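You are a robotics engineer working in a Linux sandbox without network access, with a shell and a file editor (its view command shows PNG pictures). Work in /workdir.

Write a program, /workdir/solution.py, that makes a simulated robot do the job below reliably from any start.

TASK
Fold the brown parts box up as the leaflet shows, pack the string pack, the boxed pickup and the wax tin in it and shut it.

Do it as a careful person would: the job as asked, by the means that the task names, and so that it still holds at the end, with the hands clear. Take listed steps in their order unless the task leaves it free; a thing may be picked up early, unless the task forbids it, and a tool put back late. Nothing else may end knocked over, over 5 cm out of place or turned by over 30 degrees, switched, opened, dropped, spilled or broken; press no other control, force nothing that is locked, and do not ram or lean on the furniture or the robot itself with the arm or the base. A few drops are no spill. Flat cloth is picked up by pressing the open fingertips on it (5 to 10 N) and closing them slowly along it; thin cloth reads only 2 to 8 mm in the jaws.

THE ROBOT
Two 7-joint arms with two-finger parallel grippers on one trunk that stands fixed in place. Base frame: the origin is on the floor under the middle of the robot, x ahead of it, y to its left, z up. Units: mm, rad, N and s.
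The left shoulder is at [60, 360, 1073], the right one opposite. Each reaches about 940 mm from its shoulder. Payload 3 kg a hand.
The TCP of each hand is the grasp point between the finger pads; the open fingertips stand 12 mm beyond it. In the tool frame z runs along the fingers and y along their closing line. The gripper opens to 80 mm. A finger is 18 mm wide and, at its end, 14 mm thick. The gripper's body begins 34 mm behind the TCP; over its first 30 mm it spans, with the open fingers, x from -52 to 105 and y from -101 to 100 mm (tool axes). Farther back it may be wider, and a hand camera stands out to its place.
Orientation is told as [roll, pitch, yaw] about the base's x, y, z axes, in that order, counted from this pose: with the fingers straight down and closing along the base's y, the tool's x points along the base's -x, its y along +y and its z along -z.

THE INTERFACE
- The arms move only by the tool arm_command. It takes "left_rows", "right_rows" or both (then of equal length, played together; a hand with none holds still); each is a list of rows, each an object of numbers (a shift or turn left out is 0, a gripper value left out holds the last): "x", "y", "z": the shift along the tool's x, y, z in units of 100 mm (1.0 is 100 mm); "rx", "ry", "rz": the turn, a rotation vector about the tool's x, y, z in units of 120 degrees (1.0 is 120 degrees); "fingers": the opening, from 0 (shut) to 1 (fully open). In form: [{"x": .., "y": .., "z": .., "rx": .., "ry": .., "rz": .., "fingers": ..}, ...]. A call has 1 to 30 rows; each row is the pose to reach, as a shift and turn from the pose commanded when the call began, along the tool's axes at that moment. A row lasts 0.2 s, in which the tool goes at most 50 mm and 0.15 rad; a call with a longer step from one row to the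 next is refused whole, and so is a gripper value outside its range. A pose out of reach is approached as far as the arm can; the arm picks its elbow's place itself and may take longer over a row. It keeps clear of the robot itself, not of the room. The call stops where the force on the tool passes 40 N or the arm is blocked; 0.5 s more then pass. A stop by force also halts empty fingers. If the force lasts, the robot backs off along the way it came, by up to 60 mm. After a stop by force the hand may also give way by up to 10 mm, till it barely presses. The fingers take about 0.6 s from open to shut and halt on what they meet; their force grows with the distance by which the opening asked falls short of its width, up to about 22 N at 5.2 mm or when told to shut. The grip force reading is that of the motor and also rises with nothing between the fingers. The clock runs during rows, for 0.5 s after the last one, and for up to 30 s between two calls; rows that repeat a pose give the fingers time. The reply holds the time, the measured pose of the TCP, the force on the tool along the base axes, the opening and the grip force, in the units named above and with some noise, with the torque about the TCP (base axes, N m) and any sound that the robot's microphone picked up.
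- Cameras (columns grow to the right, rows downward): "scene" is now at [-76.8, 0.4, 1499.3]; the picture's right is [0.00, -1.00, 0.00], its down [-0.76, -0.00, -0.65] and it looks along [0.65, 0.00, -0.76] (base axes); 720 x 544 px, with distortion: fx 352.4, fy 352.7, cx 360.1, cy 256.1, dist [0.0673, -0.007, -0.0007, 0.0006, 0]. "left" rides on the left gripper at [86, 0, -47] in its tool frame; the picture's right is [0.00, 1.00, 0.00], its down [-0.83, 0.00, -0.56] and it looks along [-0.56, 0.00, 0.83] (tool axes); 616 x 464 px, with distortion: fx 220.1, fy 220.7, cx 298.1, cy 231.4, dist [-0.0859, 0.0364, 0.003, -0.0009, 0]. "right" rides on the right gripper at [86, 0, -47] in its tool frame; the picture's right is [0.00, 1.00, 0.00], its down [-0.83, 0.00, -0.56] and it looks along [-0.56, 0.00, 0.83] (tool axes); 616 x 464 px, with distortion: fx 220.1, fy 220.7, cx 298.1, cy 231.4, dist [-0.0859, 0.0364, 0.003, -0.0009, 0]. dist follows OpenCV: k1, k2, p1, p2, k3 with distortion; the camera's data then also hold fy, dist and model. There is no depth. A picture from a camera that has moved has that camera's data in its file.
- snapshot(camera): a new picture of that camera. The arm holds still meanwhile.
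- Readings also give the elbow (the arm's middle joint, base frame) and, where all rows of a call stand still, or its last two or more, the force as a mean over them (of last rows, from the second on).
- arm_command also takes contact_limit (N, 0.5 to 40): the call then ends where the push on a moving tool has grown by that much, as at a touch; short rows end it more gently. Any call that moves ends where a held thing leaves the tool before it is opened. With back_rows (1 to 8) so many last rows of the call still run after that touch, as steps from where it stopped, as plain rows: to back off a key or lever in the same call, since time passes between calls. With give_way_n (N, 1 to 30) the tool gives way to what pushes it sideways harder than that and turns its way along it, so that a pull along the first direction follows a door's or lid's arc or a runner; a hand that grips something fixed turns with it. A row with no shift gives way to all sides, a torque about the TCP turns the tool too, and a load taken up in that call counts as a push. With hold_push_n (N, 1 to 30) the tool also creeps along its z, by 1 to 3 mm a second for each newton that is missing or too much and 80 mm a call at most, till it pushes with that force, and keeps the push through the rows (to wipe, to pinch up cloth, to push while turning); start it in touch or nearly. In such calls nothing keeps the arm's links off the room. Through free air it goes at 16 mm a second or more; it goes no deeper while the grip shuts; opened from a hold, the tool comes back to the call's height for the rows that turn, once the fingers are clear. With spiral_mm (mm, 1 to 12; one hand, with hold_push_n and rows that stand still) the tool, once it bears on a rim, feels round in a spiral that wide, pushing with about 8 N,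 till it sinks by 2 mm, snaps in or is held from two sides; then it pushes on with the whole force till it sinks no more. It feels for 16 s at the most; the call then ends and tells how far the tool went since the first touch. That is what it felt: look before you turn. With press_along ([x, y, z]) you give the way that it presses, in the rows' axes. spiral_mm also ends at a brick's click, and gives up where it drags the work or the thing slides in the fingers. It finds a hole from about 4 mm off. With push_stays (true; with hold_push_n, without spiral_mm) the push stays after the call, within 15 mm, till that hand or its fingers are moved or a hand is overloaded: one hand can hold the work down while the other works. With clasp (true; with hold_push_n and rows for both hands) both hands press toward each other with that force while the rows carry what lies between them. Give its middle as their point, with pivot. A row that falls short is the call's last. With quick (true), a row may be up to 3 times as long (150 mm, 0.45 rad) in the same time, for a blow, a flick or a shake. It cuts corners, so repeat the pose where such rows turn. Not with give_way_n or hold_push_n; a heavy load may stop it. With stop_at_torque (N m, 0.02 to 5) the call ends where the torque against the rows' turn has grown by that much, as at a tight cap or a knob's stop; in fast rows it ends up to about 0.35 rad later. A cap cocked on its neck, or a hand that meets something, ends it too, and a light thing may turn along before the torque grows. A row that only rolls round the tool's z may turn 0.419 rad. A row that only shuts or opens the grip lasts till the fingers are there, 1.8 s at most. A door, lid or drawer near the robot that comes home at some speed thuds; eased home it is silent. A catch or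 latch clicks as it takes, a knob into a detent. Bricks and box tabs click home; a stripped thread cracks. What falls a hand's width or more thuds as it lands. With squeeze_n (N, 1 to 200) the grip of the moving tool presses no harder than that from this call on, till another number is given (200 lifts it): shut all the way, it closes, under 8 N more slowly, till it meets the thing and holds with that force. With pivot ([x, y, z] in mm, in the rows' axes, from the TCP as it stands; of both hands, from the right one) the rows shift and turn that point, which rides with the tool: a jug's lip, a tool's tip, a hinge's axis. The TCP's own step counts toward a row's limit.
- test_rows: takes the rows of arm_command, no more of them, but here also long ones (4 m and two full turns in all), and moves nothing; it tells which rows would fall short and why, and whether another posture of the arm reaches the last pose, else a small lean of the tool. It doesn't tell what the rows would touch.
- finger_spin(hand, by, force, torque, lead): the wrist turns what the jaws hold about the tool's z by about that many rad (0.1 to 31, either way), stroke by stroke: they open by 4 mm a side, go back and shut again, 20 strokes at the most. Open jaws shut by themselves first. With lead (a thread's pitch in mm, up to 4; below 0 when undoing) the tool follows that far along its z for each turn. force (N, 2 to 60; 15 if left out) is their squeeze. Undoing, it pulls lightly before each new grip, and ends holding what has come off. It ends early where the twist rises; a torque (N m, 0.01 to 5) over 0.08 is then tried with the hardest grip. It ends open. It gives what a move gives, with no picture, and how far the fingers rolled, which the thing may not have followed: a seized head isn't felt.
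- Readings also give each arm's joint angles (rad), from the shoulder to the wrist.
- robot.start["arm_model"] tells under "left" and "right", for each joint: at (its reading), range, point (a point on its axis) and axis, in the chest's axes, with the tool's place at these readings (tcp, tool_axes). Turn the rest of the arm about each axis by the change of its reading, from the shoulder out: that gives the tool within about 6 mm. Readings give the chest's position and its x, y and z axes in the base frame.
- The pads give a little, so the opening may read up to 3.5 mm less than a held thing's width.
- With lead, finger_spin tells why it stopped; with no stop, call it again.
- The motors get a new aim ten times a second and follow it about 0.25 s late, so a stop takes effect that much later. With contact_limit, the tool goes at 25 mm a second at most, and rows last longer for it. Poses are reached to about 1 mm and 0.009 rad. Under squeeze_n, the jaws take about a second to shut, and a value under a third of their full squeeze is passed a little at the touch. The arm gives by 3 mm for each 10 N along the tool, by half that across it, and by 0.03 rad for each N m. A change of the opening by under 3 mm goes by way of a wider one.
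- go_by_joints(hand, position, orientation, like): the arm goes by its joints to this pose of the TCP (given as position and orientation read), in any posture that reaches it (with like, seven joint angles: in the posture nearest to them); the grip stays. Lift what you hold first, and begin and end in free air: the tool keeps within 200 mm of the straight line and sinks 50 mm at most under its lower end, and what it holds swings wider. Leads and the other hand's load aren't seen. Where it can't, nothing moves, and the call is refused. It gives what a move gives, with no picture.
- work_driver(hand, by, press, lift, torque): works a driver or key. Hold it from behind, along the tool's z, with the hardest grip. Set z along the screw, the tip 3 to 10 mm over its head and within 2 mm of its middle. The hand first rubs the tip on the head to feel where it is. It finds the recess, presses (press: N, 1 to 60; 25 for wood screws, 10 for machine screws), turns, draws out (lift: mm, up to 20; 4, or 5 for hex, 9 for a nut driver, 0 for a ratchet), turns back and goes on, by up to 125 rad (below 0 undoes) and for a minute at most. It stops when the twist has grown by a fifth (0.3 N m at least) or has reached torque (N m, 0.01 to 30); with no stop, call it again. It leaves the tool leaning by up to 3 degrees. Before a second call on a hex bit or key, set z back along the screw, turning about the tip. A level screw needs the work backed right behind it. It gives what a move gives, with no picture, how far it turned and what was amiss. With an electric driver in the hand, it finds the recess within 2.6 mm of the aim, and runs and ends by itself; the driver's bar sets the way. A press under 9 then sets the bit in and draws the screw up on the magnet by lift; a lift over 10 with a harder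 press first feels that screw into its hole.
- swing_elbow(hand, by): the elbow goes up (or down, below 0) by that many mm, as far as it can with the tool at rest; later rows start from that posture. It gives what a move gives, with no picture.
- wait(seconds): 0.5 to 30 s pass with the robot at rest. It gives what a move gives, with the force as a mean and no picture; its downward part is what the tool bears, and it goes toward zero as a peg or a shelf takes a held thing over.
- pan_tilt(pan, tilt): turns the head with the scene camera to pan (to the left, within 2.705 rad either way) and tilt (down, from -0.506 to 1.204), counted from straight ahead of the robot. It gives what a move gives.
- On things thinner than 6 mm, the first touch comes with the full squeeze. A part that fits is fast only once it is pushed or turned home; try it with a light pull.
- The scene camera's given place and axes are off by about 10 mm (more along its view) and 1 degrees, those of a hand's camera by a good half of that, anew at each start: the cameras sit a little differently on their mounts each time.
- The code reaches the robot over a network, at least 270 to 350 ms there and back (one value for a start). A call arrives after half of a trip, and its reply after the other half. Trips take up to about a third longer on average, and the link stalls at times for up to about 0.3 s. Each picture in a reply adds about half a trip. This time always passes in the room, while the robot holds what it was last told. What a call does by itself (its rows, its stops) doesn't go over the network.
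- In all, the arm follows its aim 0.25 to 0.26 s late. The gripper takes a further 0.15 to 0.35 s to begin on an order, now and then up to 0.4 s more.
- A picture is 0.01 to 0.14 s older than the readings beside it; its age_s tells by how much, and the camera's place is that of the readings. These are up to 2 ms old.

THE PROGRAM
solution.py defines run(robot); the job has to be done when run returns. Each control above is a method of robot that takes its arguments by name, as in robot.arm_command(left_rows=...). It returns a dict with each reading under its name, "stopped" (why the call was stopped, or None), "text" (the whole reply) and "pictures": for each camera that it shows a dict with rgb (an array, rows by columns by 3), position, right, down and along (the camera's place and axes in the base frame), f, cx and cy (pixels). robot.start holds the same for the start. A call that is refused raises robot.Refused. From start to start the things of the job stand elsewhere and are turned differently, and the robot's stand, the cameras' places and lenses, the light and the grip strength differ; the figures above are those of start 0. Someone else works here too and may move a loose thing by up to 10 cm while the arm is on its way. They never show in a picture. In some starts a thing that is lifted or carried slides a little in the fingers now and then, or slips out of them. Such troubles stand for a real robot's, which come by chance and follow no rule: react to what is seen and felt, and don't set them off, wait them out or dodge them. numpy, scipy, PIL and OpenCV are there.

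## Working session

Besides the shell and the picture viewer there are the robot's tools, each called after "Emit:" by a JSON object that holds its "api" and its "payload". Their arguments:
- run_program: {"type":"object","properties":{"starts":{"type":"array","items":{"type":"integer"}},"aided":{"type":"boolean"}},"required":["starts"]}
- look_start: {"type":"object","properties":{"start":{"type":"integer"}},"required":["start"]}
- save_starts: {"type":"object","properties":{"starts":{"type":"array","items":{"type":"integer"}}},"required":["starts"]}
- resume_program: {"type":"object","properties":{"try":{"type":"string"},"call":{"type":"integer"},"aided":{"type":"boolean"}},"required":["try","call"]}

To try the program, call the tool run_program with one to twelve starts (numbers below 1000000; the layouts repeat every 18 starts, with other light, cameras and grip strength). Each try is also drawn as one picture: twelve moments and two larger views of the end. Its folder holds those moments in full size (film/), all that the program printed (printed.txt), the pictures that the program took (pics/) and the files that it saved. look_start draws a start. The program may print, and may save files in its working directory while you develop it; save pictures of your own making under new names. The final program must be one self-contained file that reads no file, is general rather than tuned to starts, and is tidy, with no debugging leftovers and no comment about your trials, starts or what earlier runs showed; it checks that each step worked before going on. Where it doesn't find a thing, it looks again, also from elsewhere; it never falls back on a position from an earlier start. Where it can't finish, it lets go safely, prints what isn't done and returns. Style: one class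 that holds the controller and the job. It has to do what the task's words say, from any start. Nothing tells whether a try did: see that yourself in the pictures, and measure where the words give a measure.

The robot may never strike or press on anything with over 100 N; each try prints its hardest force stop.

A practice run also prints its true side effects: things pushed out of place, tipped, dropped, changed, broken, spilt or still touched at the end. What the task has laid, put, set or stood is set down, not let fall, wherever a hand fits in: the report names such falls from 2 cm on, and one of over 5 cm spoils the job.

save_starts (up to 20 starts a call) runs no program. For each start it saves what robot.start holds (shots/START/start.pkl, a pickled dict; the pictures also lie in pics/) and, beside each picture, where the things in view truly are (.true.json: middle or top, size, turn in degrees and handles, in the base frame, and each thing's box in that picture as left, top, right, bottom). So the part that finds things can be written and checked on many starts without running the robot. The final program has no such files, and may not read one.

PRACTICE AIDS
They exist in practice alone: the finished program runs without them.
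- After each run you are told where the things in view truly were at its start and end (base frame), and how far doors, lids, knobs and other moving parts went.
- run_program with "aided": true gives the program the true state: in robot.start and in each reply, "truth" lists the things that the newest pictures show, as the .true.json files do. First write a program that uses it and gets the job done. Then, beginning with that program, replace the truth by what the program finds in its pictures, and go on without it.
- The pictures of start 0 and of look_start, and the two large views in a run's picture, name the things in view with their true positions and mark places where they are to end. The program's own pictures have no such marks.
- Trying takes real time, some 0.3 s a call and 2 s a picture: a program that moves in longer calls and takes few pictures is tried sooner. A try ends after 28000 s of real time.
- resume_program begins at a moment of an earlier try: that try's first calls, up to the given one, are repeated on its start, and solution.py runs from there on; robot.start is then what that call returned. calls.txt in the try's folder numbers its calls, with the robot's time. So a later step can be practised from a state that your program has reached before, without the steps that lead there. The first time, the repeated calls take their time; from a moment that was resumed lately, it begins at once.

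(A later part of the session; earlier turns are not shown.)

Emit:
{"api": "run_program", "payload": {"starts": [42,43,44,45,46,47,48,49,50,51,52,53], "aided": true}}

```text
start 42: the program ran to its end; ended at 1370 s after 648 calls; force stops 0; side effects: none; picture: runs/061_start42/film.png
truly, at the start (base frame, mm): brown parts box middle [476.0, -234.0, 741.0], turned 1.0 degrees; string pack middle [661.0, 96.0, 748.0], turned -91.0 degrees; brown parts box inside top [476.0, -232.0, 743.0], turned 1.0 degrees; boxed pickup middle [728.0, -88.0, 750.0], turned -92.0 degrees; wax tin middle [722.0, -277.0, 749.0], turned 73.0 degrees; brown parts box left front ear middle [371.0, -333.0, 741.0], turned to -0.0 degrees (shut 90.0, open 0.0); brown parts box inner wall middle [478.0, -385.0, 741.0], turned to -0.0 degrees (shut 90.0, open 0.0); brown parts box wall top middle [478.0, -358.0, 741.0], turned to -0.0 degrees (shut 90.0, open 0.0); brown parts box front wall middle [477.0, -330.0, 741.0], turned to -0.0 degrees (shut 90.0, open 0.0); brown parts box lid flap middle [471.0, 40.0, 741.0], turned to 0.0 degrees (shut 90.0, open 0.0); brown parts box left side middle [370.0, -235.0, 741.0], turned to -0.0 degrees (shut 90.0, open 0.0); brown parts box right front ear middle [583.0, -329.0, 741.0], turned to -0.0 degrees (shut 90.0, open 0.0); brown parts box right lid wing middle [568.0, -42.0, 741.0], turned to 0.0 degrees (shut 90.0, open 0.0); brown parts box lid middle [473.0, -46.0, 741.0], turned to -0.0 degrees (shut 90.0, open 0.0); brown parts box right side middle [582.0, -232.0, 741.0], turned to -0.0 degrees (shut 90.0, open 0.0); brown parts box left lid wing middle [377.0, -45.0, 741.0], turned to 0.0 degrees (shut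 90.0, open 0.0)
truly, at the end (base frame, mm): brown parts box inside top [478.0, 25.0, 743.0], turned 6.0 degrees; pin block middle [718.0, 415.0, 749.0], turned -90.0 degrees; brown parts box back wall middle [470.0, 95.0, 766.0], turned to 87.6 degrees (shut 90.0, open 0.0); brown parts box wall top middle [486.0, -45.0, 791.0], turned to 89.8 degrees (shut 90.0, open 0.0); brown parts box front wall middle [486.0, -48.0, 766.0], turned to 89.4 degrees (shut 90.0, open 0.0); brown parts box lid middle [477.0, 30.0, 787.0], turned to 95.0 degrees (shut 90.0, open 0.0); brown parts box inner wall middle [486.0, -41.0, 766.0], turned to 89.4 degrees (shut 90.0, open 0.0); brown parts box left lid wing middle [401.0, 19.0, 769.0], turned to 90.8 degrees (shut 90.0, open 0.0); brown parts box right side middle [559.0, 32.0, 766.0], turned to 89.7 degrees (shut 90.0, open 0.0); brown parts box left side middle [397.0, 14.0, 766.0], turned to 89.7 degrees (shut 90.0, open 0.0)
truly, parts that move: brown parts box left front ear turns from 90 (shut) to 0 (open) degrees: -0 at the start, -9.2 to 144.8 on the way, 89.6 at the end; brown parts box inner wall turns from 90 (shut) to 0 (open) degrees: -0 at the start, -0 to 123.2 on the way, 89.4 at the end; brown parts box wall top turns from 90 (shut) to 0 (open) degrees: -0 at the start, -0.2 to 91.5 on the way, 89.8 at the end; brown parts box front wall turns from 90 (shut) to 0 (open) degrees: -0 at the start, -0.2 to 92.7 on the way, 89.4 at the end; brown parts box lid flap turns from 90 (shut) to 0 (open) degrees: 0 at the start, 0 to 103.2 on the way, 84.6 at the end; brown parts box left side turns from 90 (shut) to 0 (open) degrees: -0 at the start, -0 to 139.1 on the way, 89.7 at the end; brown parts box right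 front ear turns from 90 (shut) to 0 (open) degrees: -0 at the start, -10.1 to 143.8 on the way, 89.6 at the end; brown parts box right lid wing turns from 90 (shut) to 0 (open) degrees: 0 at the start, 0 to 165.8 on the way, 91.1 at the end

start 43: the program ran to its end; ended at 1327 s after 666 calls; force stops 1, the hardest at 40 N; side effects: none; picture: runs/061_start43/film.png
truly, at the start (base frame, mm): brown parts box middle [432.0, 135.0, 741.0], turned 16.0 degrees; string pack middle [568.0, -157.0, 748.0], turned -13.0 degrees; brown parts box inside top [432.0, 136.0, 743.0], turned 16.0 degrees; boxed pickup middle [619.0, 281.0, 750.0], turned 109.0 degrees; wax tin middle [601.0, -40.0, 749.0], turned -105.0 degrees; brown parts box right back ear middle [508.0, 256.0, 741.0], turned to 0.0 degrees (shut 90.0, open 0.0); brown parts box right lid wing middle [472.0, 344.0, 741.0], turned to 0.0 degrees (shut 90.0, open 0.0); brown parts box right side middle [534.0, 164.0, 741.0], turned to -0.0 degrees (shut 90.0, open 0.0); brown parts box inner wall middle [474.0, -11.0, 741.0], turned to 0.0 degrees (shut 90.0, open 0.0); brown parts box wall top middle [466.0, 15.0, 741.0], turned to -0.0 degrees (shut 90.0, open 0.0); brown parts box right front ear middle [561.0, 70.0, 741.0], turned to -0.0 degrees (shut 90.0, open 0.0); brown parts box back wall middle [406.0, 227.0, 741.0], turned to -0.0 degrees (shut 90.0, open 0.0); brown parts box lid middle [381.0, 315.0, 741.0], turned to 0.0 degrees (shut 90.0, open 0.0); brown parts box front wall middle [459.0, 42.0, 741.0], turned to -0.0 degrees (shut 90.0, open 0.0); locating pin middle [696.0, 565.0, 762.0], turned 90.0 degrees; locating pin middle [740.0, 565.0, 762.0],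 turned 90.0 degrees
truly, at the end (base frame, mm): brown parts box inside top [436.0, 26.0, 743.0], turned 2.0 degrees; brown parts box back wall middle [433.0, 97.0, 766.0], turned to 87.6 degrees (shut 90.0, open 0.0); pin block middle [718.0, 565.0, 749.0], turned -90.0 degrees; brown parts box wall top middle [439.0, -44.0, 791.0], turned to 90.2 degrees (shut 90.0, open 0.0); brown parts box front wall middle [439.0, -47.0, 766.0], turned to 89.4 degrees (shut 90.0, open 0.0); brown parts box lid middle [436.0, 31.0, 788.0], turned to 94.5 degrees (shut 90.0, open 0.0); brown parts box inner wall middle [439.0, -40.0, 766.0], turned to 89.0 degrees (shut 90.0, open 0.0); brown parts box right side middle [518.0, 27.0, 766.0], turned to 89.6 degrees (shut 90.0, open 0.0); brown parts box left lid wing middle [359.0, 26.0, 769.0], turned to 90.6 degrees (shut 90.0, open 0.0); brown parts box left side middle [355.0, 21.0, 766.0], turned to 89.6 degrees (shut 90.0, open 0.0)
truly, parts that move: brown parts box right back ear turns from 90 (shut) to 0 (open) degrees: 0 at the start, -9.5 to 165.2 on the way, 89.5 at the end; brown parts box right lid wing turns from 90 (shut) to 0 (open) degrees: 0 at the start, 0 to 165.2 on the way, 90.5 at the end; brown parts box right side turns from 90 (shut) to 0 (open) degrees: -0 at the start, -0 to 139.3 on the way, 89.6 at the end; brown parts box inner wall turns from 90 (shut) to 0 (open) degrees: 0 at the start, 0 to 125.3 on the way, 89 at the end; brown parts box wall top turns from 90 (shut) to 0 (open) degrees: -0 at the start, -0.2 to 91.4 on the way, 90.2 at the end; brown parts box right front ear turns from 90 (shut) to 0 (open) degrees: -0 at the start, -9.5 to 144.9 on the way, 89.6 at the end; brown parts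 box back wall turns from 90 (shut) to 0 (open) degrees: -0 at the start, -0.8 to 90.5 on the way, 87.6 at the end; brown parts box lid turns from 90 (shut) to 0 (open) degrees: 0 at the start, -0.6 to 94.5 on the way, 94.5 at the end
raise front wall: stopped in row 4 (right hand): the force on the tool passed its limit at 40 N (the readings are from after the stop); the commanded pose is now the measured one

start 44: the program ran to its end; ended at 1300 s after 625 calls; force stops 0; side effects: none; picture: runs/061_start44/film.png
truly, at the start (base frame, mm): brown parts box middle [594.0, -37.0, 741.0], turned 31.0 degrees; string pack middle [744.0, 373.0, 748.0], turned -164.0 degrees; brown parts box inside top [593.0, -36.0, 743.0], turned 31.0 degrees; boxed pickup middle [761.0, 181.0, 750.0], turned -155.0 degrees; wax tin middle [788.0, 8.0, 749.0], turned 168.0 degrees; brown parts box right lid wing middle [579.0, 175.0, 741.0], turned to 0.0 degrees (shut 90.0, open 0.0); brown parts box inner wall middle [672.0, -167.0, 741.0], turned to -0.0 degrees (shut 90.0, open 0.0); brown parts box wall top middle [658.0, -144.0, 741.0], turned to -0.0 degrees (shut 90.0, open 0.0); brown parts box front wall middle [644.0, -120.0, 741.0], turned to -0.0 degrees (shut 90.0, open 0.0); brown parts box lid flap middle [455.0, 198.0, 741.0], turned to 0.0 degrees (shut 90.0, open 0.0); brown parts box left front ear middle [553.0, -175.0, 741.0], turned to -0.0 degrees (shut 90.0, open 0.0); brown parts box lid middle [499.0, 124.0, 741.0], turned to -0.0 degrees (shut 90.0, open 0.0); brown parts box right front ear middle [735.0, -67.0, 741.0], turned to -0.0 degrees (shut 90.0, open 0.0); brown parts box right back ear middle [637.0, 99.0,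 741.0], turned to 0.0 degrees (shut 90.0, open 0.0); brown parts box left side middle [503.0, -91.0, 741.0], turned to -0.0 degrees (shut 90.0, open 0.0); brown parts box right side middle [686.0, 17.0, 741.0], turned to -0.0 degrees (shut 90.0, open 0.0)
truly, at the end (base frame, mm): brown parts box inside top [560.0, 28.0, 743.0], turned 8.0 degrees; brown parts box back wall middle [551.0, 97.0, 766.0], turned to 88.4 degrees (shut 90.0, open 0.0); brown parts box wall top middle [570.0, -42.0, 791.0], turned to 90.0 degrees (shut 90.0, open 0.0); brown parts box front wall middle [571.0, -45.0, 766.0], turned to 89.4 degrees (shut 90.0, open 0.0); brown parts box lid middle [560.0, 32.0, 787.0], turned to 94.2 degrees (shut 90.0, open 0.0); brown parts box inner wall middle [570.0, -38.0, 766.0], turned to 89.1 degrees (shut 90.0, open 0.0); brown parts box left lid wing middle [485.0, 19.0, 769.0], turned to 92.2 degrees (shut 90.0, open 0.0); brown parts box left side middle [480.0, 14.0, 766.0], turned to 89.6 degrees (shut 90.0, open 0.0)
truly, parts that move: brown parts box right lid wing turns from 90 (shut) to 0 (open) degrees: 0 at the start, 0 to 164.2 on the way, 90.7 at the end; brown parts box inner wall turns from 90 (shut) to 0 (open) degrees: -0 at the start, -0 to 123.2 on the way, 89.1 at the end; brown parts box wall top turns from 90 (shut) to 0 (open) degrees: -0 at the start, -0.2 to 91.3 on the way, 90 at the end; brown parts box front wall turns from 90 (shut) to 0 (open) degrees: -0 at the start, -0.2 to 92.9 on the way, 89.4 at the end; brown parts box lid flap turns from 90 (shut) to 0 (open) degrees: 0 at the start, 0 to 108.7 on the way, 85.7 at the end; brown parts box left front ear turns from 90 (shut) to 0 (open) degrees: -0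 at the start, -7.1 to 145.2 on the way, 89.6 at the end; brown parts box lid turns from 90 (shut) to 0 (open) degrees: -0 at the start, -0.7 to 94.2 on the way, 94.2 at the end; brown parts box right front ear turns from 90 (shut) to 0 (open) degrees: -0 at the start, -9.2 to 144.7 on the way, 89.6 at the end

start 45: the program ran to its end; ended at 1415 s after 671 calls; force stops 0; side effects: none; picture: runs/061_start45/film.png
truly, at the start (base frame, mm): brown parts box middle [648.0, -4.0, 741.0], turned -6.0 degrees; string pack middle [860.0, 61.0, 748.0], turned -9.0 degrees; brown parts box inside top [648.0, -3.0, 743.0], turned -6.0 degrees; boxed pickup middle [864.0, -64.0, 750.0], turned -66.0 degrees; wax tin middle [747.0, -253.0, 749.0], turned -30.0 degrees; brown parts box left lid wing middle [574.0, 195.0, 741.0], turned to 0.0 degrees (shut 90.0, open 0.0); brown parts box left back ear middle [553.0, 103.0, 741.0], turned to 0.0 degrees (shut 90.0, open 0.0); brown parts box lid middle [669.0, 182.0, 741.0], turned to -0.0 degrees (shut 90.0, open 0.0); brown parts box back wall middle [659.0, 91.0, 741.0], turned to -0.0 degrees (shut 90.0, open 0.0); brown parts box inner wall middle [631.0, -155.0, 741.0], turned to 0.0 degrees (shut 90.0, open 0.0); brown parts box left front ear middle [532.0, -89.0, 741.0], turned to -0.0 degrees (shut 90.0, open 0.0); brown parts box left side middle [542.0, 8.0, 741.0], turned to -0.0 degrees (shut 90.0, open 0.0); brown parts box wall top middle [634.0, -128.0, 741.0], turned to -0.0 degrees (shut 90.0, open 0.0); brown parts box lid flap middle [679.0, 268.0, 741.0], turned to 0.0 degrees (shut 90.0, open 0.0); brown parts box front wall middle [637.0, -100.0, 741.0], turned to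 -0.0 degrees (shut 90.0, open 0.0); brown parts box right lid wing middle [764.0, 174.0, 741.0], turned to 0.0 degrees (shut 90.0, open 0.0)
truly, at the end (base frame, mm): brown parts box middle [623.0, 27.0, 741.0], turned 7.0 degrees; brown parts box inside top [623.0, 29.0, 743.0], turned 7.0 degrees; brown parts box back wall middle [614.0, 99.0, 766.0], turned to 87.5 degrees (shut 90.0, open 0.0); brown parts box left lid wing middle [546.0, 22.0, 770.0], turned to 89.6 degrees (shut 90.0, open 0.0); brown parts box wall top middle [632.0, -41.0, 791.0], turned to 89.6 degrees (shut 90.0, open 0.0); brown parts box left side middle [542.0, 17.0, 766.0], turned to 89.6 degrees (shut 90.0, open 0.0); brown parts box lid middle [622.0, 34.0, 788.0], turned to 94.5 degrees (shut 90.0, open 0.0); brown parts box front wall middle [632.0, -44.0, 766.0], turned to 89.4 degrees (shut 90.0, open 0.0); brown parts box inner wall middle [631.0, -37.0, 766.0], turned to 89.6 degrees (shut 90.0, open 0.0)
truly, parts that move: brown parts box left lid wing turns from 90 (shut) to 0 (open) degrees: 0 at the start, 0 to 163.3 on the way, 89.6 at the end; brown parts box left back ear turns from 90 (shut) to 0 (open) degrees: 0 at the start, -8.7 to 167 on the way, 89.5 at the end; brown parts box lid turns from 90 (shut) to 0 (open) degrees: -0 at the start, -0.9 to 94.5 on the way, 94.5 at the end; brown parts box back wall turns from 90 (shut) to 0 (open) degrees: -0 at the start, -0.8 to 90.6 on the way, 87.5 at the end; brown parts box inner wall turns from 90 (shut) to 0 (open) degrees: 0 at the start, 0 to 124.1 on the way, 89.6 at the end; brown parts box left front ear turns from 90 (shut) to 0 (open) degrees: -0 at the start, -8.7 to 144.2 on the way, 89.6 at the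 end; brown parts box left side turns from 90 (shut) to 0 (open) degrees: -0 at the start, -0 to 138.9 on the way, 89.6 at the end; brown parts box wall top turns from 90 (shut) to 0 (open) degrees: -0 at the start, -0.2 to 91.2 on the way, 89.6 at the end

start 46: the program ran to its end; ended at 1440 s after 693 calls; force stops 0; side effects: none; picture: runs/061_start46/film.png
truly, at the start (base frame, mm): brown parts box middle [611.0, -101.0, 741.0], turned -13.0 degrees; string pack middle [829.0, 139.0, 748.0], turned 106.0 degrees; brown parts box inside top [612.0, -99.0, 743.0], turned -13.0 degrees; boxed pickup middle [834.0, 6.0, 750.0], turned 26.0 degrees; wax tin middle [800.0, -181.0, 749.0], turned 155.0 degrees; brown parts box lid flap middle [671.0, 166.0, 741.0], turned to 0.0 degrees (shut 90.0, open 0.0); brown parts box left lid wing middle [560.0, 106.0, 741.0], turned to 0.0 degrees (shut 90.0, open 0.0); brown parts box lid middle [652.0, 82.0, 741.0], turned to 0.0 degrees (shut 90.0, open 0.0); brown parts box inner wall middle [578.0, -249.0, 741.0], turned to 0.0 degrees (shut 90.0, open 0.0); brown parts box wall top middle [584.0, -222.0, 741.0], turned to -0.0 degrees (shut 90.0, open 0.0); brown parts box front wall middle [590.0, -195.0, 741.0], turned to -0.0 degrees (shut 90.0, open 0.0); brown parts box left front ear middle [487.0, -173.0, 741.0], turned to -0.0 degrees (shut 90.0, open 0.0); brown parts box right lid wing middle [746.0, 64.0, 741.0], turned to 0.0 degrees (shut 90.0, open 0.0); brown parts box right front ear middle [694.0, -219.0, 741.0], turned to -0.0 degrees (shut 90.0, open 0.0); brown parts box left side middle [508.0, -78.0, 741.0], turned to -0.0 degrees (shut 90.0, open 0.0); brown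 parts box left back ear middle [529.0, 16.0, 741.0], turned to 0.0 degrees (shut 90.0, open 0.0)
truly, at the end (base frame, mm): brown parts box inside top [612.0, 39.0, 743.0], turned 7.0 degrees; brown parts box back wall middle [603.0, 109.0, 766.0], turned to 87.6 degrees (shut 90.0, open 0.0); brown parts box left lid wing middle [536.0, 32.0, 769.0], turned to 90.5 degrees (shut 90.0, open 0.0); brown parts box lid middle [612.0, 44.0, 787.0], turned to 95.0 degrees (shut 90.0, open 0.0); brown parts box left side middle [532.0, 27.0, 766.0], turned to 89.7 degrees (shut 90.0, open 0.0); brown parts box wall top middle [622.0, -31.0, 791.0], turned to 89.3 degrees (shut 90.0, open 0.0); brown parts box front wall middle [622.0, -34.0, 766.0], turned to 89.4 degrees (shut 90.0, open 0.0); brown parts box inner wall middle [621.0, -27.0, 766.0], turned to 90.0 degrees (shut 90.0, open 0.0)
truly, parts that move: brown parts box lid flap turns from 90 (shut) to 0 (open) degrees: 0 at the start, 0 to 103.1 on the way, 84.6 at the end; brown parts box left lid wing turns from 90 (shut) to 0 (open) degrees: 0 at the start, 0 to 164.8 on the way, 90.5 at the end; brown parts box lid turns from 90 (shut) to 0 (open) degrees: 0 at the start, -0.7 to 95 on the way, 95 at the end; brown parts box inner wall turns from 90 (shut) to 0 (open) degrees: 0 at the start, 0 to 124 on the way, 90 at the end; brown parts box wall top turns from 90 (shut) to 0 (open) degrees: -0 at the start, -0.2 to 91.2 on the way, 89.3 at the end; brown parts box front wall turns from 90 (shut) to 0 (open) degrees: -0 at the start, -0.2 to 92.2 on the way, 89.4 at the end; brown parts box left front ear turns from 90 (shut) to 0 (open) degrees: -0 at the start, -12.5 to 143.7 on the way, 89.6 at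 the end; brown parts box right lid wing turns from 90 (shut) to 0 (open) degrees: 0 at the start, 0 to 165 on the way, 90.6 at the end
fold near side: a pose is out of reach
fold near side: a pose is out of reach
fold near side: a pose is out of reach

start 47: the program ran to its end; ended at 1434 s after 708 calls; force stops 0; side effects: none; picture: runs/061_start47/film.png
truly, at the start (base frame, mm): brown parts box middle [457.0, -107.0, 741.0], turned -11.0 degrees; string pack middle [637.0, 174.0, 748.0], turned 104.0 degrees; brown parts box inside top [458.0, -106.0, 743.0], turned -11.0 degrees; boxed pickup middle [709.0, -37.0, 750.0], turned 154.0 degrees; wax tin middle [678.0, -210.0, 749.0], turned -90.0 degrees; brown parts box right front ear middle [542.0, -224.0, 741.0], turned to -0.0 degrees (shut 90.0, open 0.0); brown parts box inner wall middle [428.0, -256.0, 741.0], turned to -0.0 degrees (shut 90.0, open 0.0); brown parts box wall top middle [433.0, -229.0, 741.0], turned to -0.0 degrees (shut 90.0, open 0.0); brown parts box front wall middle [439.0, -202.0, 741.0], turned to -0.0 degrees (shut 90.0, open 0.0); brown parts box right side middle [562.0, -128.0, 741.0], turned to -0.0 degrees (shut 90.0, open 0.0); brown parts box lid flap middle [511.0, 161.0, 741.0], turned to 0.0 degrees (shut 90.0, open 0.0); brown parts box right lid wing middle [588.0, 61.0, 741.0], turned to 0.0 degrees (shut 90.0, open 0.0); brown parts box lid middle [494.0, 76.0, 741.0], turned to -0.0 degrees (shut 90.0, open 0.0); locating pin middle [696.0, 515.0, 762.0], turned 90.0 degrees; leaflet middle [886.0, 18.0, 873.0], turned -87.0 degrees; brown parts box right back ear middle [580.0, -34.0, 741.0], turned to 0.0 degrees (shut 90.0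, open 0.0)
truly, at the end (base frame, mm): brown parts box inside top [464.0, 22.0, 743.0], turned 11.0 degrees; pin block middle [718.0, 515.0, 749.0], turned -90.0 degrees; brown parts box back wall middle [450.0, 91.0, 766.0], turned to 87.6 degrees (shut 90.0, open 0.0); brown parts box wall top middle [478.0, -47.0, 791.0], turned to 89.0 degrees (shut 90.0, open 0.0); brown parts box front wall middle [479.0, -50.0, 766.0], turned to 89.4 degrees (shut 90.0, open 0.0); brown parts box inner wall middle [477.0, -43.0, 766.0], turned to 90.3 degrees (shut 90.0, open 0.0); brown parts box lid middle [463.0, 27.0, 787.0], turned to 95.0 degrees (shut 90.0, open 0.0); brown parts box right side middle [544.0, 36.0, 766.0], turned to 89.7 degrees (shut 90.0, open 0.0); brown parts box left lid wing middle [388.0, 10.0, 769.0], turned to 90.0 degrees (shut 90.0, open 0.0); brown parts box left side middle [384.0, 4.0, 766.0], turned to 89.7 degrees (shut 90.0, open 0.0)
truly, parts that move: brown parts box right front ear turns from 90 (shut) to 0 (open) degrees: -0 at the start, -10.5 to 142.8 on the way, 89.6 at the end; brown parts box inner wall turns from 90 (shut) to 0 (open) degrees: -0 at the start, -0 to 124 on the way, 90.3 at the end; brown parts box wall top turns from 90 (shut) to 0 (open) degrees: -0 at the start, -0.2 to 91.3 on the way, 89 at the end; brown parts box front wall turns from 90 (shut) to 0 (open) degrees: -0 at the start, -0.2 to 92.7 on the way, 89.4 at the end; brown parts box right side turns from 90 (shut) to 0 (open) degrees: -0 at the start, -0 to 139.8 on the way, 89.7 at the end; brown parts box lid flap turns from 90 (shut) to 0 (open) degrees: 0 at the start, 0 to 102.6 on the way, 84.6 at the end; brown parts box right lid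 wing turns from 90 (shut) to 0 (open) degrees: 0 at the start, 0 to 164.7 on the way, 90.3 at the end; brown parts box lid turns from 90 (shut) to 0 (open) degrees: -0 at the start, -0.8 to 95 on the way, 95 at the end
pack boxed pickup: the fingers do not get behind the boxed pickup
shut: something is in the way

start 48: the program ran to its end; ended at 1326 s after 643 calls; force stops 0; side effects: none; picture: runs/061_start48/film.png
truly, at the start (base frame, mm): brown parts box middle [538.0, 61.0, 741.0], turned 18.0 degrees; string pack middle [739.0, 272.0, 748.0], turned -172.0 degrees; brown parts box inside top [537.0, 62.0, 743.0], turned 18.0 degrees; boxed pickup middle [784.0, 135.0, 750.0], turned -157.0 degrees; wax tin middle [765.0, -78.0, 749.0], turned -171.0 degrees; brown parts box right lid wing middle [571.0, 271.0, 741.0], turned to 0.0 degrees (shut 90.0, open 0.0); brown parts box inner wall middle [583.0, -84.0, 741.0], turned to 0.0 degrees (shut 90.0, open 0.0); brown parts box lid flap middle [455.0, 322.0, 741.0], turned to 0.0 degrees (shut 90.0, open 0.0); brown parts box wall top middle [575.0, -58.0, 741.0], turned to -0.0 degrees (shut 90.0, open 0.0); brown parts box lid middle [481.0, 239.0, 741.0], turned to 0.0 degrees (shut 90.0, open 0.0); brown parts box right back ear middle [610.0, 184.0, 741.0], turned to 0.0 degrees (shut 90.0, open 0.0); brown parts box front wall middle [567.0, -31.0, 741.0], turned to -0.0 degrees (shut 90.0, open 0.0); brown parts box right front ear middle [668.0, 0.0, 741.0], turned to -0.0 degrees (shut 90.0, open 0.0); brown parts box back wall middle [509.0, 152.0, 741.0], turned to -0.0 degrees (shut 90.0, open 0.0); brown parts box left front ear middle [466.0, -64.0, 741.0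], turned to -0.0 degrees (shut 90.0, open 0.0); brown parts box left lid wing middle [389.0, 213.0, 741.0], turned to 0.0 degrees (shut 90.0, open 0.0)
truly, at the end (base frame, mm): brown parts box inside top [547.0, 16.0, 743.0], turned 9.0 degrees; brown parts box back wall middle [536.0, 86.0, 766.0], turned to 87.6 degrees (shut 90.0, open 0.0); brown parts box wall top middle [558.0, -53.0, 791.0], turned to 90.2 degrees (shut 90.0, open 0.0); brown parts box front wall middle [559.0, -56.0, 766.0], turned to 89.4 degrees (shut 90.0, open 0.0); brown parts box inner wall middle [558.0, -49.0, 766.0], turned to 89.0 degrees (shut 90.0, open 0.0); brown parts box lid middle [546.0, 22.0, 788.0], turned to 94.9 degrees (shut 90.0, open 0.0); brown parts box left lid wing middle [471.0, 7.0, 769.0], turned to 90.7 degrees (shut 90.0, open 0.0); brown parts box left side middle [467.0, 2.0, 766.0], turned to 89.7 degrees (shut 90.0, open 0.0)
truly, parts that move: brown parts box right lid wing turns from 90 (shut) to 0 (open) degrees: 0 at the start, 0 to 167.1 on the way, 91.6 at the end; brown parts box inner wall turns from 90 (shut) to 0 (open) degrees: 0 at the start, 0 to 123.2 on the way, 89 at the end; brown parts box lid flap turns from 90 (shut) to 0 (open) degrees: 0 at the start, 0 to 103.9 on the way, 84.7 at the end; brown parts box wall top turns from 90 (shut) to 0 (open) degrees: -0 at the start, -0.2 to 91.5 on the way, 90.2 at the end; brown parts box lid turns from 90 (shut) to 0 (open) degrees: 0 at the start, -0.7 to 94.9 on the way, 94.9 at the end; brown parts box right back ear turns from 90 (shut) to 0 (open) degrees: 0 at the start, -9.7 to 162.6 on the way, 89.6 at the end; brown parts box front wall turns from 90 (shut) to 0 (open)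 degrees: -0 at the start, -0.2 to 91.1 on the way, 89.4 at the end; brown parts box right front ear turns from 90 (shut) to 0 (open) degrees: -0 at the start, -9.7 to 143.9 on the way, 89.6 at the end

start 49: the program ran to its end; ended at 1273 s after 615 calls; force stops 0; side effects: none; picture: runs/061_start49/film.png
truly, at the start (base frame, mm): brown parts box middle [543.0, 172.0, 741.0], turned 26.0 degrees; string pack middle [714.0, 337.0, 748.0], turned -127.0 degrees; brown parts box inside top [542.0, 174.0, 743.0], turned 26.0 degrees; boxed pickup middle [763.0, 147.0, 750.0], turned 163.0 degrees; wax tin middle [766.0, -9.0, 749.0], turned 51.0 degrees; brown parts box lid middle [461.0, 341.0, 741.0], turned to -0.0 degrees (shut 90.0, open 0.0); brown parts box lid flap middle [423.0, 418.0, 741.0], turned to 0.0 degrees (shut 90.0, open 0.0); brown parts box right lid wing middle [546.0, 385.0, 741.0], turned to 0.0 degrees (shut 90.0, open 0.0); brown parts box left lid wing middle [374.0, 302.0, 741.0], turned to 0.0 degrees (shut 90.0, open 0.0); brown parts box back wall middle [501.0, 259.0, 741.0], turned to -0.0 degrees (shut 90.0, open 0.0); brown parts box right back ear middle [596.0, 305.0, 741.0], turned to 0.0 degrees (shut 90.0, open 0.0); brown parts box inner wall middle [609.0, 36.0, 741.0], turned to -0.0 degrees (shut 90.0, open 0.0); brown parts box left back ear middle [406.0, 212.0, 741.0], turned to 0.0 degrees (shut 90.0, open 0.0); brown parts box wall top middle [597.0, 61.0, 741.0], turned to -0.0 degrees (shut 90.0, open 0.0); brown parts box left front ear middle [490.0, 38.0, 741.0], turned to -0.0 degrees (shut 90.0, open 0.0); brown parts box front wall middle [585.0, 86.0, 741.0], turned to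 -0.0 degrees (shut 90.0, open 0.0)
truly, at the end (base frame, mm): brown parts box inside top [560.0, 20.0, 743.0], turned 10.0 degrees; brown parts box back wall middle [547.0, 90.0, 766.0], turned to 87.6 degrees (shut 90.0, open 0.0); brown parts box wall top middle [572.0, -49.0, 791.0], turned to 89.3 degrees (shut 90.0, open 0.0); brown parts box front wall middle [573.0, -52.0, 766.0], turned to 89.4 degrees (shut 90.0, open 0.0); brown parts box inner wall middle [572.0, -45.0, 766.0], turned to 89.8 degrees (shut 90.0, open 0.0); brown parts box lid middle [559.0, 26.0, 788.0], turned to 94.2 degrees (shut 90.0, open 0.0); brown parts box left lid wing middle [484.0, 10.0, 770.0], turned to 90.4 degrees (shut 90.0, open 0.0); brown parts box left side middle [480.0, 4.0, 766.0], turned to 89.5 degrees (shut 90.0, open 0.0)
truly, parts that move: brown parts box lid turns from 90 (shut) to 0 (open) degrees: -0 at the start, -0.6 to 94.2 on the way, 94.2 at the end; brown parts box lid flap turns from 90 (shut) to 0 (open) degrees: 0 at the start, 0 to 104.3 on the way, 85.5 at the end; brown parts box right lid wing turns from 90 (shut) to 0 (open) degrees: 0 at the start, 0 to 166.5 on the way, 91.3 at the end; brown parts box left lid wing turns from 90 (shut) to 0 (open) degrees: 0 at the start, 0 to 164.5 on the way, 90.4 at the end; brown parts box back wall turns from 90 (shut) to 0 (open) degrees: -0 at the start, -0.9 to 90.5 on the way, 87.6 at the end; brown parts box right back ear turns from 90 (shut) to 0 (open) degrees: 0 at the start, -9.1 to 167.5 on the way, 89.4 at the end; brown parts box inner wall turns from 90 (shut) to 0 (open) degrees: -0 at the start, -0 to 125.1 on the way, 89.8 at the end; brown parts box left back ear turns from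 90 (shut) to 0 (open) degrees: 0 at the start, -10 to 167.4 on the way, 89.4 at the end

start 50: the program ran to its end; ended at 1309 s after 634 calls; force stops 0; side effects: none; picture: runs/061_start50/film.png
truly, at the start (base frame, mm): brown parts box middle [563.0, -55.0, 741.0], turned 21.0 degrees; string pack middle [769.0, 192.0, 748.0], turned -88.0 degrees; brown parts box inside top [562.0, -54.0, 743.0], turned 21.0 degrees; boxed pickup middle [716.0, 343.0, 750.0], turned 22.0 degrees; wax tin middle [756.0, 33.0, 749.0], turned 110.0 degrees; brown parts box front wall middle [598.0, -145.0, 741.0], turned to -0.0 degrees (shut 90.0, open 0.0); brown parts box wall top middle [608.0, -171.0, 741.0], turned to -0.0 degrees (shut 90.0, open 0.0); brown parts box inner wall middle [618.0, -196.0, 741.0], turned to 0.0 degrees (shut 90.0, open 0.0); brown parts box left front ear middle [500.0, -185.0, 741.0], turned to -0.0 degrees (shut 90.0, open 0.0); brown parts box left side middle [464.0, -94.0, 741.0], turned to -0.0 degrees (shut 90.0, open 0.0); brown parts box right front ear middle [697.0, -107.0, 741.0], turned to -0.0 degrees (shut 90.0, open 0.0); brown parts box right side middle [661.0, -16.0, 741.0], turned to -0.0 degrees (shut 90.0, open 0.0); brown parts box back wall middle [527.0, 34.0, 741.0], turned to -0.0 degrees (shut 90.0, open 0.0); brown parts box left back ear middle [429.0, -5.0, 741.0], turned to 0.0 degrees (shut 90.0, open 0.0); brown parts box right back ear middle [626.0, 73.0, 741.0], turned to 0.0 degrees (shut 90.0, open 0.0); brown parts box lid flap middle [462.0, 199.0, 741.0], turned to 0.0 degrees (shut 90.0, open 0.0)
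truly, at the end (base frame, mm): brown parts box inside top [561.0, 29.0, 743.0], turned 10.0 degrees; brown parts box back wall middle [549.0, 99.0, 766.0], turned to 87.5 degrees (shut 90.0, open 0.0); brown parts box wall top middle [574.0, -40.0, 791.0], turned to 89.7 degrees (shut 90.0, open 0.0); brown parts box lid middle [560.0, 34.0, 788.0], turned to 94.3 degrees (shut 90.0, open 0.0); brown parts box front wall middle [574.0, -43.0, 766.0], turned to 89.4 degrees (shut 90.0, open 0.0); brown parts box left lid wing middle [485.0, 19.0, 770.0], turned to 90.9 degrees (shut 90.0, open 0.0); brown parts box inner wall middle [573.0, -36.0, 766.0], turned to 89.4 degrees (shut 90.0, open 0.0); brown parts box left side middle [481.0, 13.0, 766.0], turned to 89.5 degrees (shut 90.0, open 0.0); brown parts box right side middle [642.0, 42.0, 766.0], turned to 89.5 degrees (shut 90.0, open 0.0)
truly, parts that move: brown parts box front wall turns from 90 (shut) to 0 (open) degrees: -0 at the start, -0.2 to 92.5 on the way, 89.4 at the end; brown parts box wall top turns from 90 (shut) to 0 (open) degrees: -0 at the start, -0.2 to 91.3 on the way, 89.7 at the end; brown parts box inner wall turns from 90 (shut) to 0 (open) degrees: 0 at the start, 0 to 124.5 on the way, 89.4 at the end; brown parts box left front ear turns from 90 (shut) to 0 (open) degrees: -0 at the start, -8.1 to 143.4 on the way, 89.6 at the end; brown parts box left side turns from 90 (shut) to 0 (open) degrees: -0 at the start, -0 to 138.6 on the way, 89.5 at the end; brown parts box right front ear turns from 90 (shut) to 0 (open) degrees: -0 at the start, -9.2 to 142.5 on the way, 89.6 at the end; brown parts box right side turns from 90 (shut) to 0 (open) degrees: -0 at the start, -0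 to 139.2 on the way, 89.5 at the end; brown parts box back wall turns from 90 (shut) to 0 (open) degrees: -0 at the start, -0.8 to 90.5 on the way, 87.5 at the end

start 51: the program ran to its end; ended at 1398 s after 676 calls; force stops 0; side effects: none; picture: runs/061_start51/film.png
truly, at the start (base frame, mm): brown parts box middle [607.0, 101.0, 741.0], turned 3.0 degrees; string pack middle [823.0, 222.0, 748.0], turned 82.0 degrees; brown parts box inside top [607.0, 103.0, 743.0], turned 3.0 degrees; boxed pickup middle [820.0, 55.0, 750.0], turned 53.0 degrees; wax tin middle [784.0, -44.0, 749.0], turned -38.0 degrees; brown parts box left front ear middle [506.0, -1.0, 741.0], turned to -0.0 degrees (shut 90.0, open 0.0); brown parts box lid flap middle [593.0, 375.0, 741.0], turned to 0.0 degrees (shut 90.0, open 0.0); brown parts box inner wall middle [615.0, -50.0, 741.0], turned to 0.0 degrees (shut 90.0, open 0.0); brown parts box lid middle [597.0, 288.0, 741.0], turned to 0.0 degrees (shut 90.0, open 0.0); brown parts box wall top middle [613.0, -23.0, 741.0], turned to -0.0 degrees (shut 90.0, open 0.0); brown parts box left lid wing middle [502.0, 286.0, 741.0], turned to 0.0 degrees (shut 90.0, open 0.0); brown parts box front wall middle [612.0, 5.0, 741.0], turned to -0.0 degrees (shut 90.0, open 0.0); brown parts box right lid wing middle [693.0, 296.0, 741.0], turned to 0.0 degrees (shut 90.0, open 0.0); brown parts box back wall middle [602.0, 197.0, 741.0], turned to -0.0 degrees (shut 90.0, open 0.0); brown parts box left side middle [501.0, 96.0, 741.0], turned to -0.0 degrees (shut 90.0, open 0.0); brown parts box left back ear middle [496.0, 191.0, 741.0], turned to 0.0 degrees (shut 90.0, open 0.0)
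truly, at the end (base frame, mm): brown parts box inside top [568.0, 23.0, 743.0], turned 6.0 degrees; brown parts box back wall middle [560.0, 93.0, 766.0], turned to 88.3 degrees (shut 90.0, open 0.0); brown parts box wall top middle [575.0, -47.0, 791.0], turned to 90.0 degrees (shut 90.0, open 0.0); brown parts box front wall middle [576.0, -51.0, 766.0], turned to 89.4 degrees (shut 90.0, open 0.0); brown parts box inner wall middle [575.0, -43.0, 766.0], turned to 89.2 degrees (shut 90.0, open 0.0); brown parts box lid middle [567.0, 27.0, 788.0], turned to 93.8 degrees (shut 90.0, open 0.0); brown parts box left lid wing middle [492.0, 17.0, 769.0], turned to 91.9 degrees (shut 90.0, open 0.0); brown parts box left side middle [487.0, 12.0, 766.0], turned to 89.5 degrees (shut 90.0, open 0.0)
truly, parts that move: brown parts box left front ear turns from 90 (shut) to 0 (open) degrees: -0 at the start, -10.8 to 144.7 on the way, 89.6 at the end; brown parts box lid flap turns from 90 (shut) to 0 (open) degrees: 0 at the start, 0 to 106.8 on the way, 86 at the end; brown parts box inner wall turns from 90 (shut) to 0 (open) degrees: 0 at the start, 0 to 123.8 on the way, 89.2 at the end; brown parts box lid turns from 90 (shut) to 0 (open) degrees: 0 at the start, -0.7 to 93.8 on the way, 93.8 at the end; brown parts box wall top turns from 90 (shut) to 0 (open) degrees: -0 at the start, -0.2 to 91.3 on the way, 90 at the end; brown parts box left lid wing turns from 90 (shut) to 0 (open) degrees: 0 at the start, 0 to 166.4 on the way, 91.9 at the end; brown parts box front wall turns from 90 (shut) to 0 (open) degrees: -0 at the start, -0.2 to 92.8 on the way, 89.4 at the end; brown parts box right lid wing turns from 90 (shut) to 0 (open) degrees: 0 at the start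, 0 to 165.5 on the way, 91.7 at the end
pack string pack: the fingers do not get down beside the string pack

start 52: the program ran to its end; ended at 1396 s after 669 calls; force stops 0; side effects: none; picture: runs/061_start52/film.png
truly, at the start (base frame, mm): brown parts box middle [569.0, 88.0, 741.0], turned 12.0 degrees; string pack middle [779.0, 164.0, 748.0], turned 140.0 degrees; brown parts box inside top [568.0, 89.0, 743.0], turned 12.0 degrees; boxed pickup middle [754.0, -140.0, 750.0], turned -78.0 degrees; wax tin middle [842.0, -54.0, 749.0], turned 150.0 degrees; brown parts box right lid wing middle [624.0, 294.0, 741.0], turned to 0.0 degrees (shut 90.0, open 0.0); brown parts box lid middle [531.0, 271.0, 741.0], turned to 0.0 degrees (shut 90.0, open 0.0); brown parts box right back ear middle [653.0, 203.0, 741.0], turned to 0.0 degrees (shut 90.0, open 0.0); brown parts box lid flap middle [513.0, 356.0, 741.0], turned to 0.0 degrees (shut 90.0, open 0.0); brown parts box back wall middle [549.0, 182.0, 741.0], turned to -0.0 degrees (shut 90.0, open 0.0); brown parts box left lid wing middle [437.0, 255.0, 741.0], turned to 0.0 degrees (shut 90.0, open 0.0); brown parts box right side middle [673.0, 109.0, 741.0], turned to -0.0 degrees (shut 90.0, open 0.0); brown parts box left back ear middle [445.0, 160.0, 741.0], turned to 0.0 degrees (shut 90.0, open 0.0); brown parts box left front ear middle [485.0, -29.0, 741.0], turned to -0.0 degrees (shut 90.0, open 0.0); brown parts box inner wall middle [599.0, -61.0, 741.0], turned to 0.0 degrees (shut 90.0, open 0.0); brown parts box wall top middle [594.0, -34.0, 741.0], turned to -0.0 degrees (shut 90.0, open 0.0)
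truly, at the end (base frame, mm): brown parts box inside top [628.0, 22.0, 743.0], turned 11.0 degrees; brown parts box back wall middle [614.0, 91.0, 766.0], turned to 87.6 degrees (shut 90.0, open 0.0); brown parts box wall top middle [641.0, -47.0, 791.0], turned to 89.9 degrees (shut 90.0, open 0.0); brown parts box front wall middle [642.0, -50.0, 766.0], turned to 89.4 degrees (shut 90.0, open 0.0); brown parts box left lid wing middle [551.0, 10.0, 769.0], turned to 89.4 degrees (shut 90.0, open 0.0); brown parts box inner wall middle [641.0, -43.0, 766.0], turned to 89.3 degrees (shut 90.0, open 0.0); brown parts box lid middle [627.0, 27.0, 787.0], turned to 95.0 degrees (shut 90.0, open 0.0); brown parts box left side middle [548.0, 4.0, 766.0], turned to 89.7 degrees (shut 90.0, open 0.0)
truly, parts that move: brown parts box right lid wing turns from 90 (shut) to 0 (open) degrees: 0 at the start, 0 to 162.8 on the way, 89.6 at the end; brown parts box lid turns from 90 (shut) to 0 (open) degrees: 0 at the start, -0.6 to 95 on the way, 95 at the end; brown parts box right back ear turns from 90 (shut) to 0 (open) degrees: 0 at the start, -9.2 to 166.7 on the way, 89.5 at the end; brown parts box lid flap turns from 90 (shut) to 0 (open) degrees: 0 at the start, 0 to 106.6 on the way, 84.7 at the end; brown parts box back wall turns from 90 (shut) to 0 (open) degrees: -0 at the start, -1.2 to 90.5 on the way, 87.6 at the end; brown parts box left lid wing turns from 90 (shut) to 0 (open) degrees: 0 at the start, 0 to 162.7 on the way, 89.4 at the end; brown parts box right side turns from 90 (shut) to 0 (open) degrees: -0 at the start, -0 to 139.2 on the way, 89.7 at the end; brown parts box left back ear turns from 90 (shut) to 0 (open) degrees: 0 at the start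, -9.5 to 167.4 on the way, 89.5 at the end

start 53: the program ran to its end; ended at 1437 s after 668 calls; force stops 0; side effects: none; picture: runs/061_start53/film.png
truly, at the start (base frame, mm): brown parts box middle [482.0, 0.0, 741.0], turned 13.0 degrees; string pack middle [689.0, 166.0, 748.0], turned -60.0 degrees; brown parts box inside top [481.0, 1.0, 743.0], turned 13.0 degrees; boxed pickup middle [734.0, 19.0, 750.0], turned -88.0 degrees; wax tin middle [728.0, -135.0, 749.0], turned -3.0 degrees; brown parts box right lid wing middle [531.0, 207.0, 741.0], turned to 0.0 degrees (shut 90.0, open 0.0); brown parts box lid middle [439.0, 182.0, 741.0], turned to 0.0 degrees (shut 90.0, open 0.0); brown parts box right back ear middle [563.0, 117.0, 741.0], turned to 0.0 degrees (shut 90.0, open 0.0); brown parts box lid flap middle [419.0, 266.0, 741.0], turned to 0.0 degrees (shut 90.0, open 0.0); brown parts box back wall middle [460.0, 94.0, 741.0], turned to -0.0 degrees (shut 90.0, open 0.0); brown parts box left lid wing middle [345.0, 163.0, 741.0], turned to 0.0 degrees (shut 90.0, open 0.0); brown parts box right side middle [585.0, 24.0, 741.0], turned to -0.0 degrees (shut 90.0, open 0.0); brown parts box left back ear middle [357.0, 69.0, 741.0], turned to 0.0 degrees (shut 90.0, open 0.0); brown parts box right front ear middle [607.0, -71.0, 741.0], turned to -0.0 degrees (shut 90.0, open 0.0); brown parts box inner wall middle [516.0, -148.0, 741.0], turned to 0.0 degrees (shut 90.0, open 0.0); brown parts box wall top middle [510.0, -121.0, 741.0], turned to -0.0 degrees (shut 90.0, open 0.0)
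truly, at the end (base frame, mm): brown parts box inside top [517.0, 18.0, 743.0], turned 13.0 degrees; brown parts box back wall middle [501.0, 87.0, 766.0], turned to 87.6 degrees (shut 90.0, open 0.0); pin block middle [768.0, 465.0, 749.0], turned -90.0 degrees; brown parts box wall top middle [532.0, -51.0, 791.0], turned to 90.0 degrees (shut 90.0, open 0.0); brown parts box front wall middle [533.0, -54.0, 766.0], turned to 89.4 degrees (shut 90.0, open 0.0); brown parts box inner wall middle [531.0, -47.0, 766.0], turned to 89.2 degrees (shut 90.0, open 0.0); brown parts box lid middle [516.0, 23.0, 787.0], turned to 95.0 degrees (shut 90.0, open 0.0); brown parts box right side middle [597.0, 34.0, 766.0], turned to 89.7 degrees (shut 90.0, open 0.0); brown parts box left lid wing middle [442.0, 4.0, 769.0], turned to 92.4 degrees (shut 90.0, open 0.0); brown parts box left side middle [437.0, -2.0, 766.0], turned to 89.7 degrees (shut 90.0, open 0.0)
truly, parts that move: brown parts box right lid wing turns from 90 (shut) to 0 (open) degrees: 0 at the start, 0 to 166.5 on the way, 91.6 at the end; brown parts box lid turns from 90 (shut) to 0 (open) degrees: 0 at the start, -0.8 to 95 on the way, 95 at the end; brown parts box right back ear turns from 90 (shut) to 0 (open) degrees: 0 at the start, -9.4 to 166.4 on the way, 89.5 at the end; brown parts box lid flap turns from 90 (shut) to 0 (open) degrees: 0 at the start, 0 to 104.2 on the way, 84.6 at the end; brown parts box back wall turns from 90 (shut) to 0 (open) degrees: -0 at the start, -0.9 to 90.6 on the way, 87.6 at the end; brown parts box left lid wing turns from 90 (shut) to 0 (open) degrees: 0 at the start, 0 to 167.9 on the way, 92.4 at the end; brown parts box right side turns from 90 (shut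) to 0 (open) degrees: -0 at the start, -0 to 139.3 on the way, 89.7 at the end; brown parts box left back ear turns from 90 (shut) to 0 (open) degrees: 0 at the start, -10.1 to 166.6 on the way, 89.5 at the end
```

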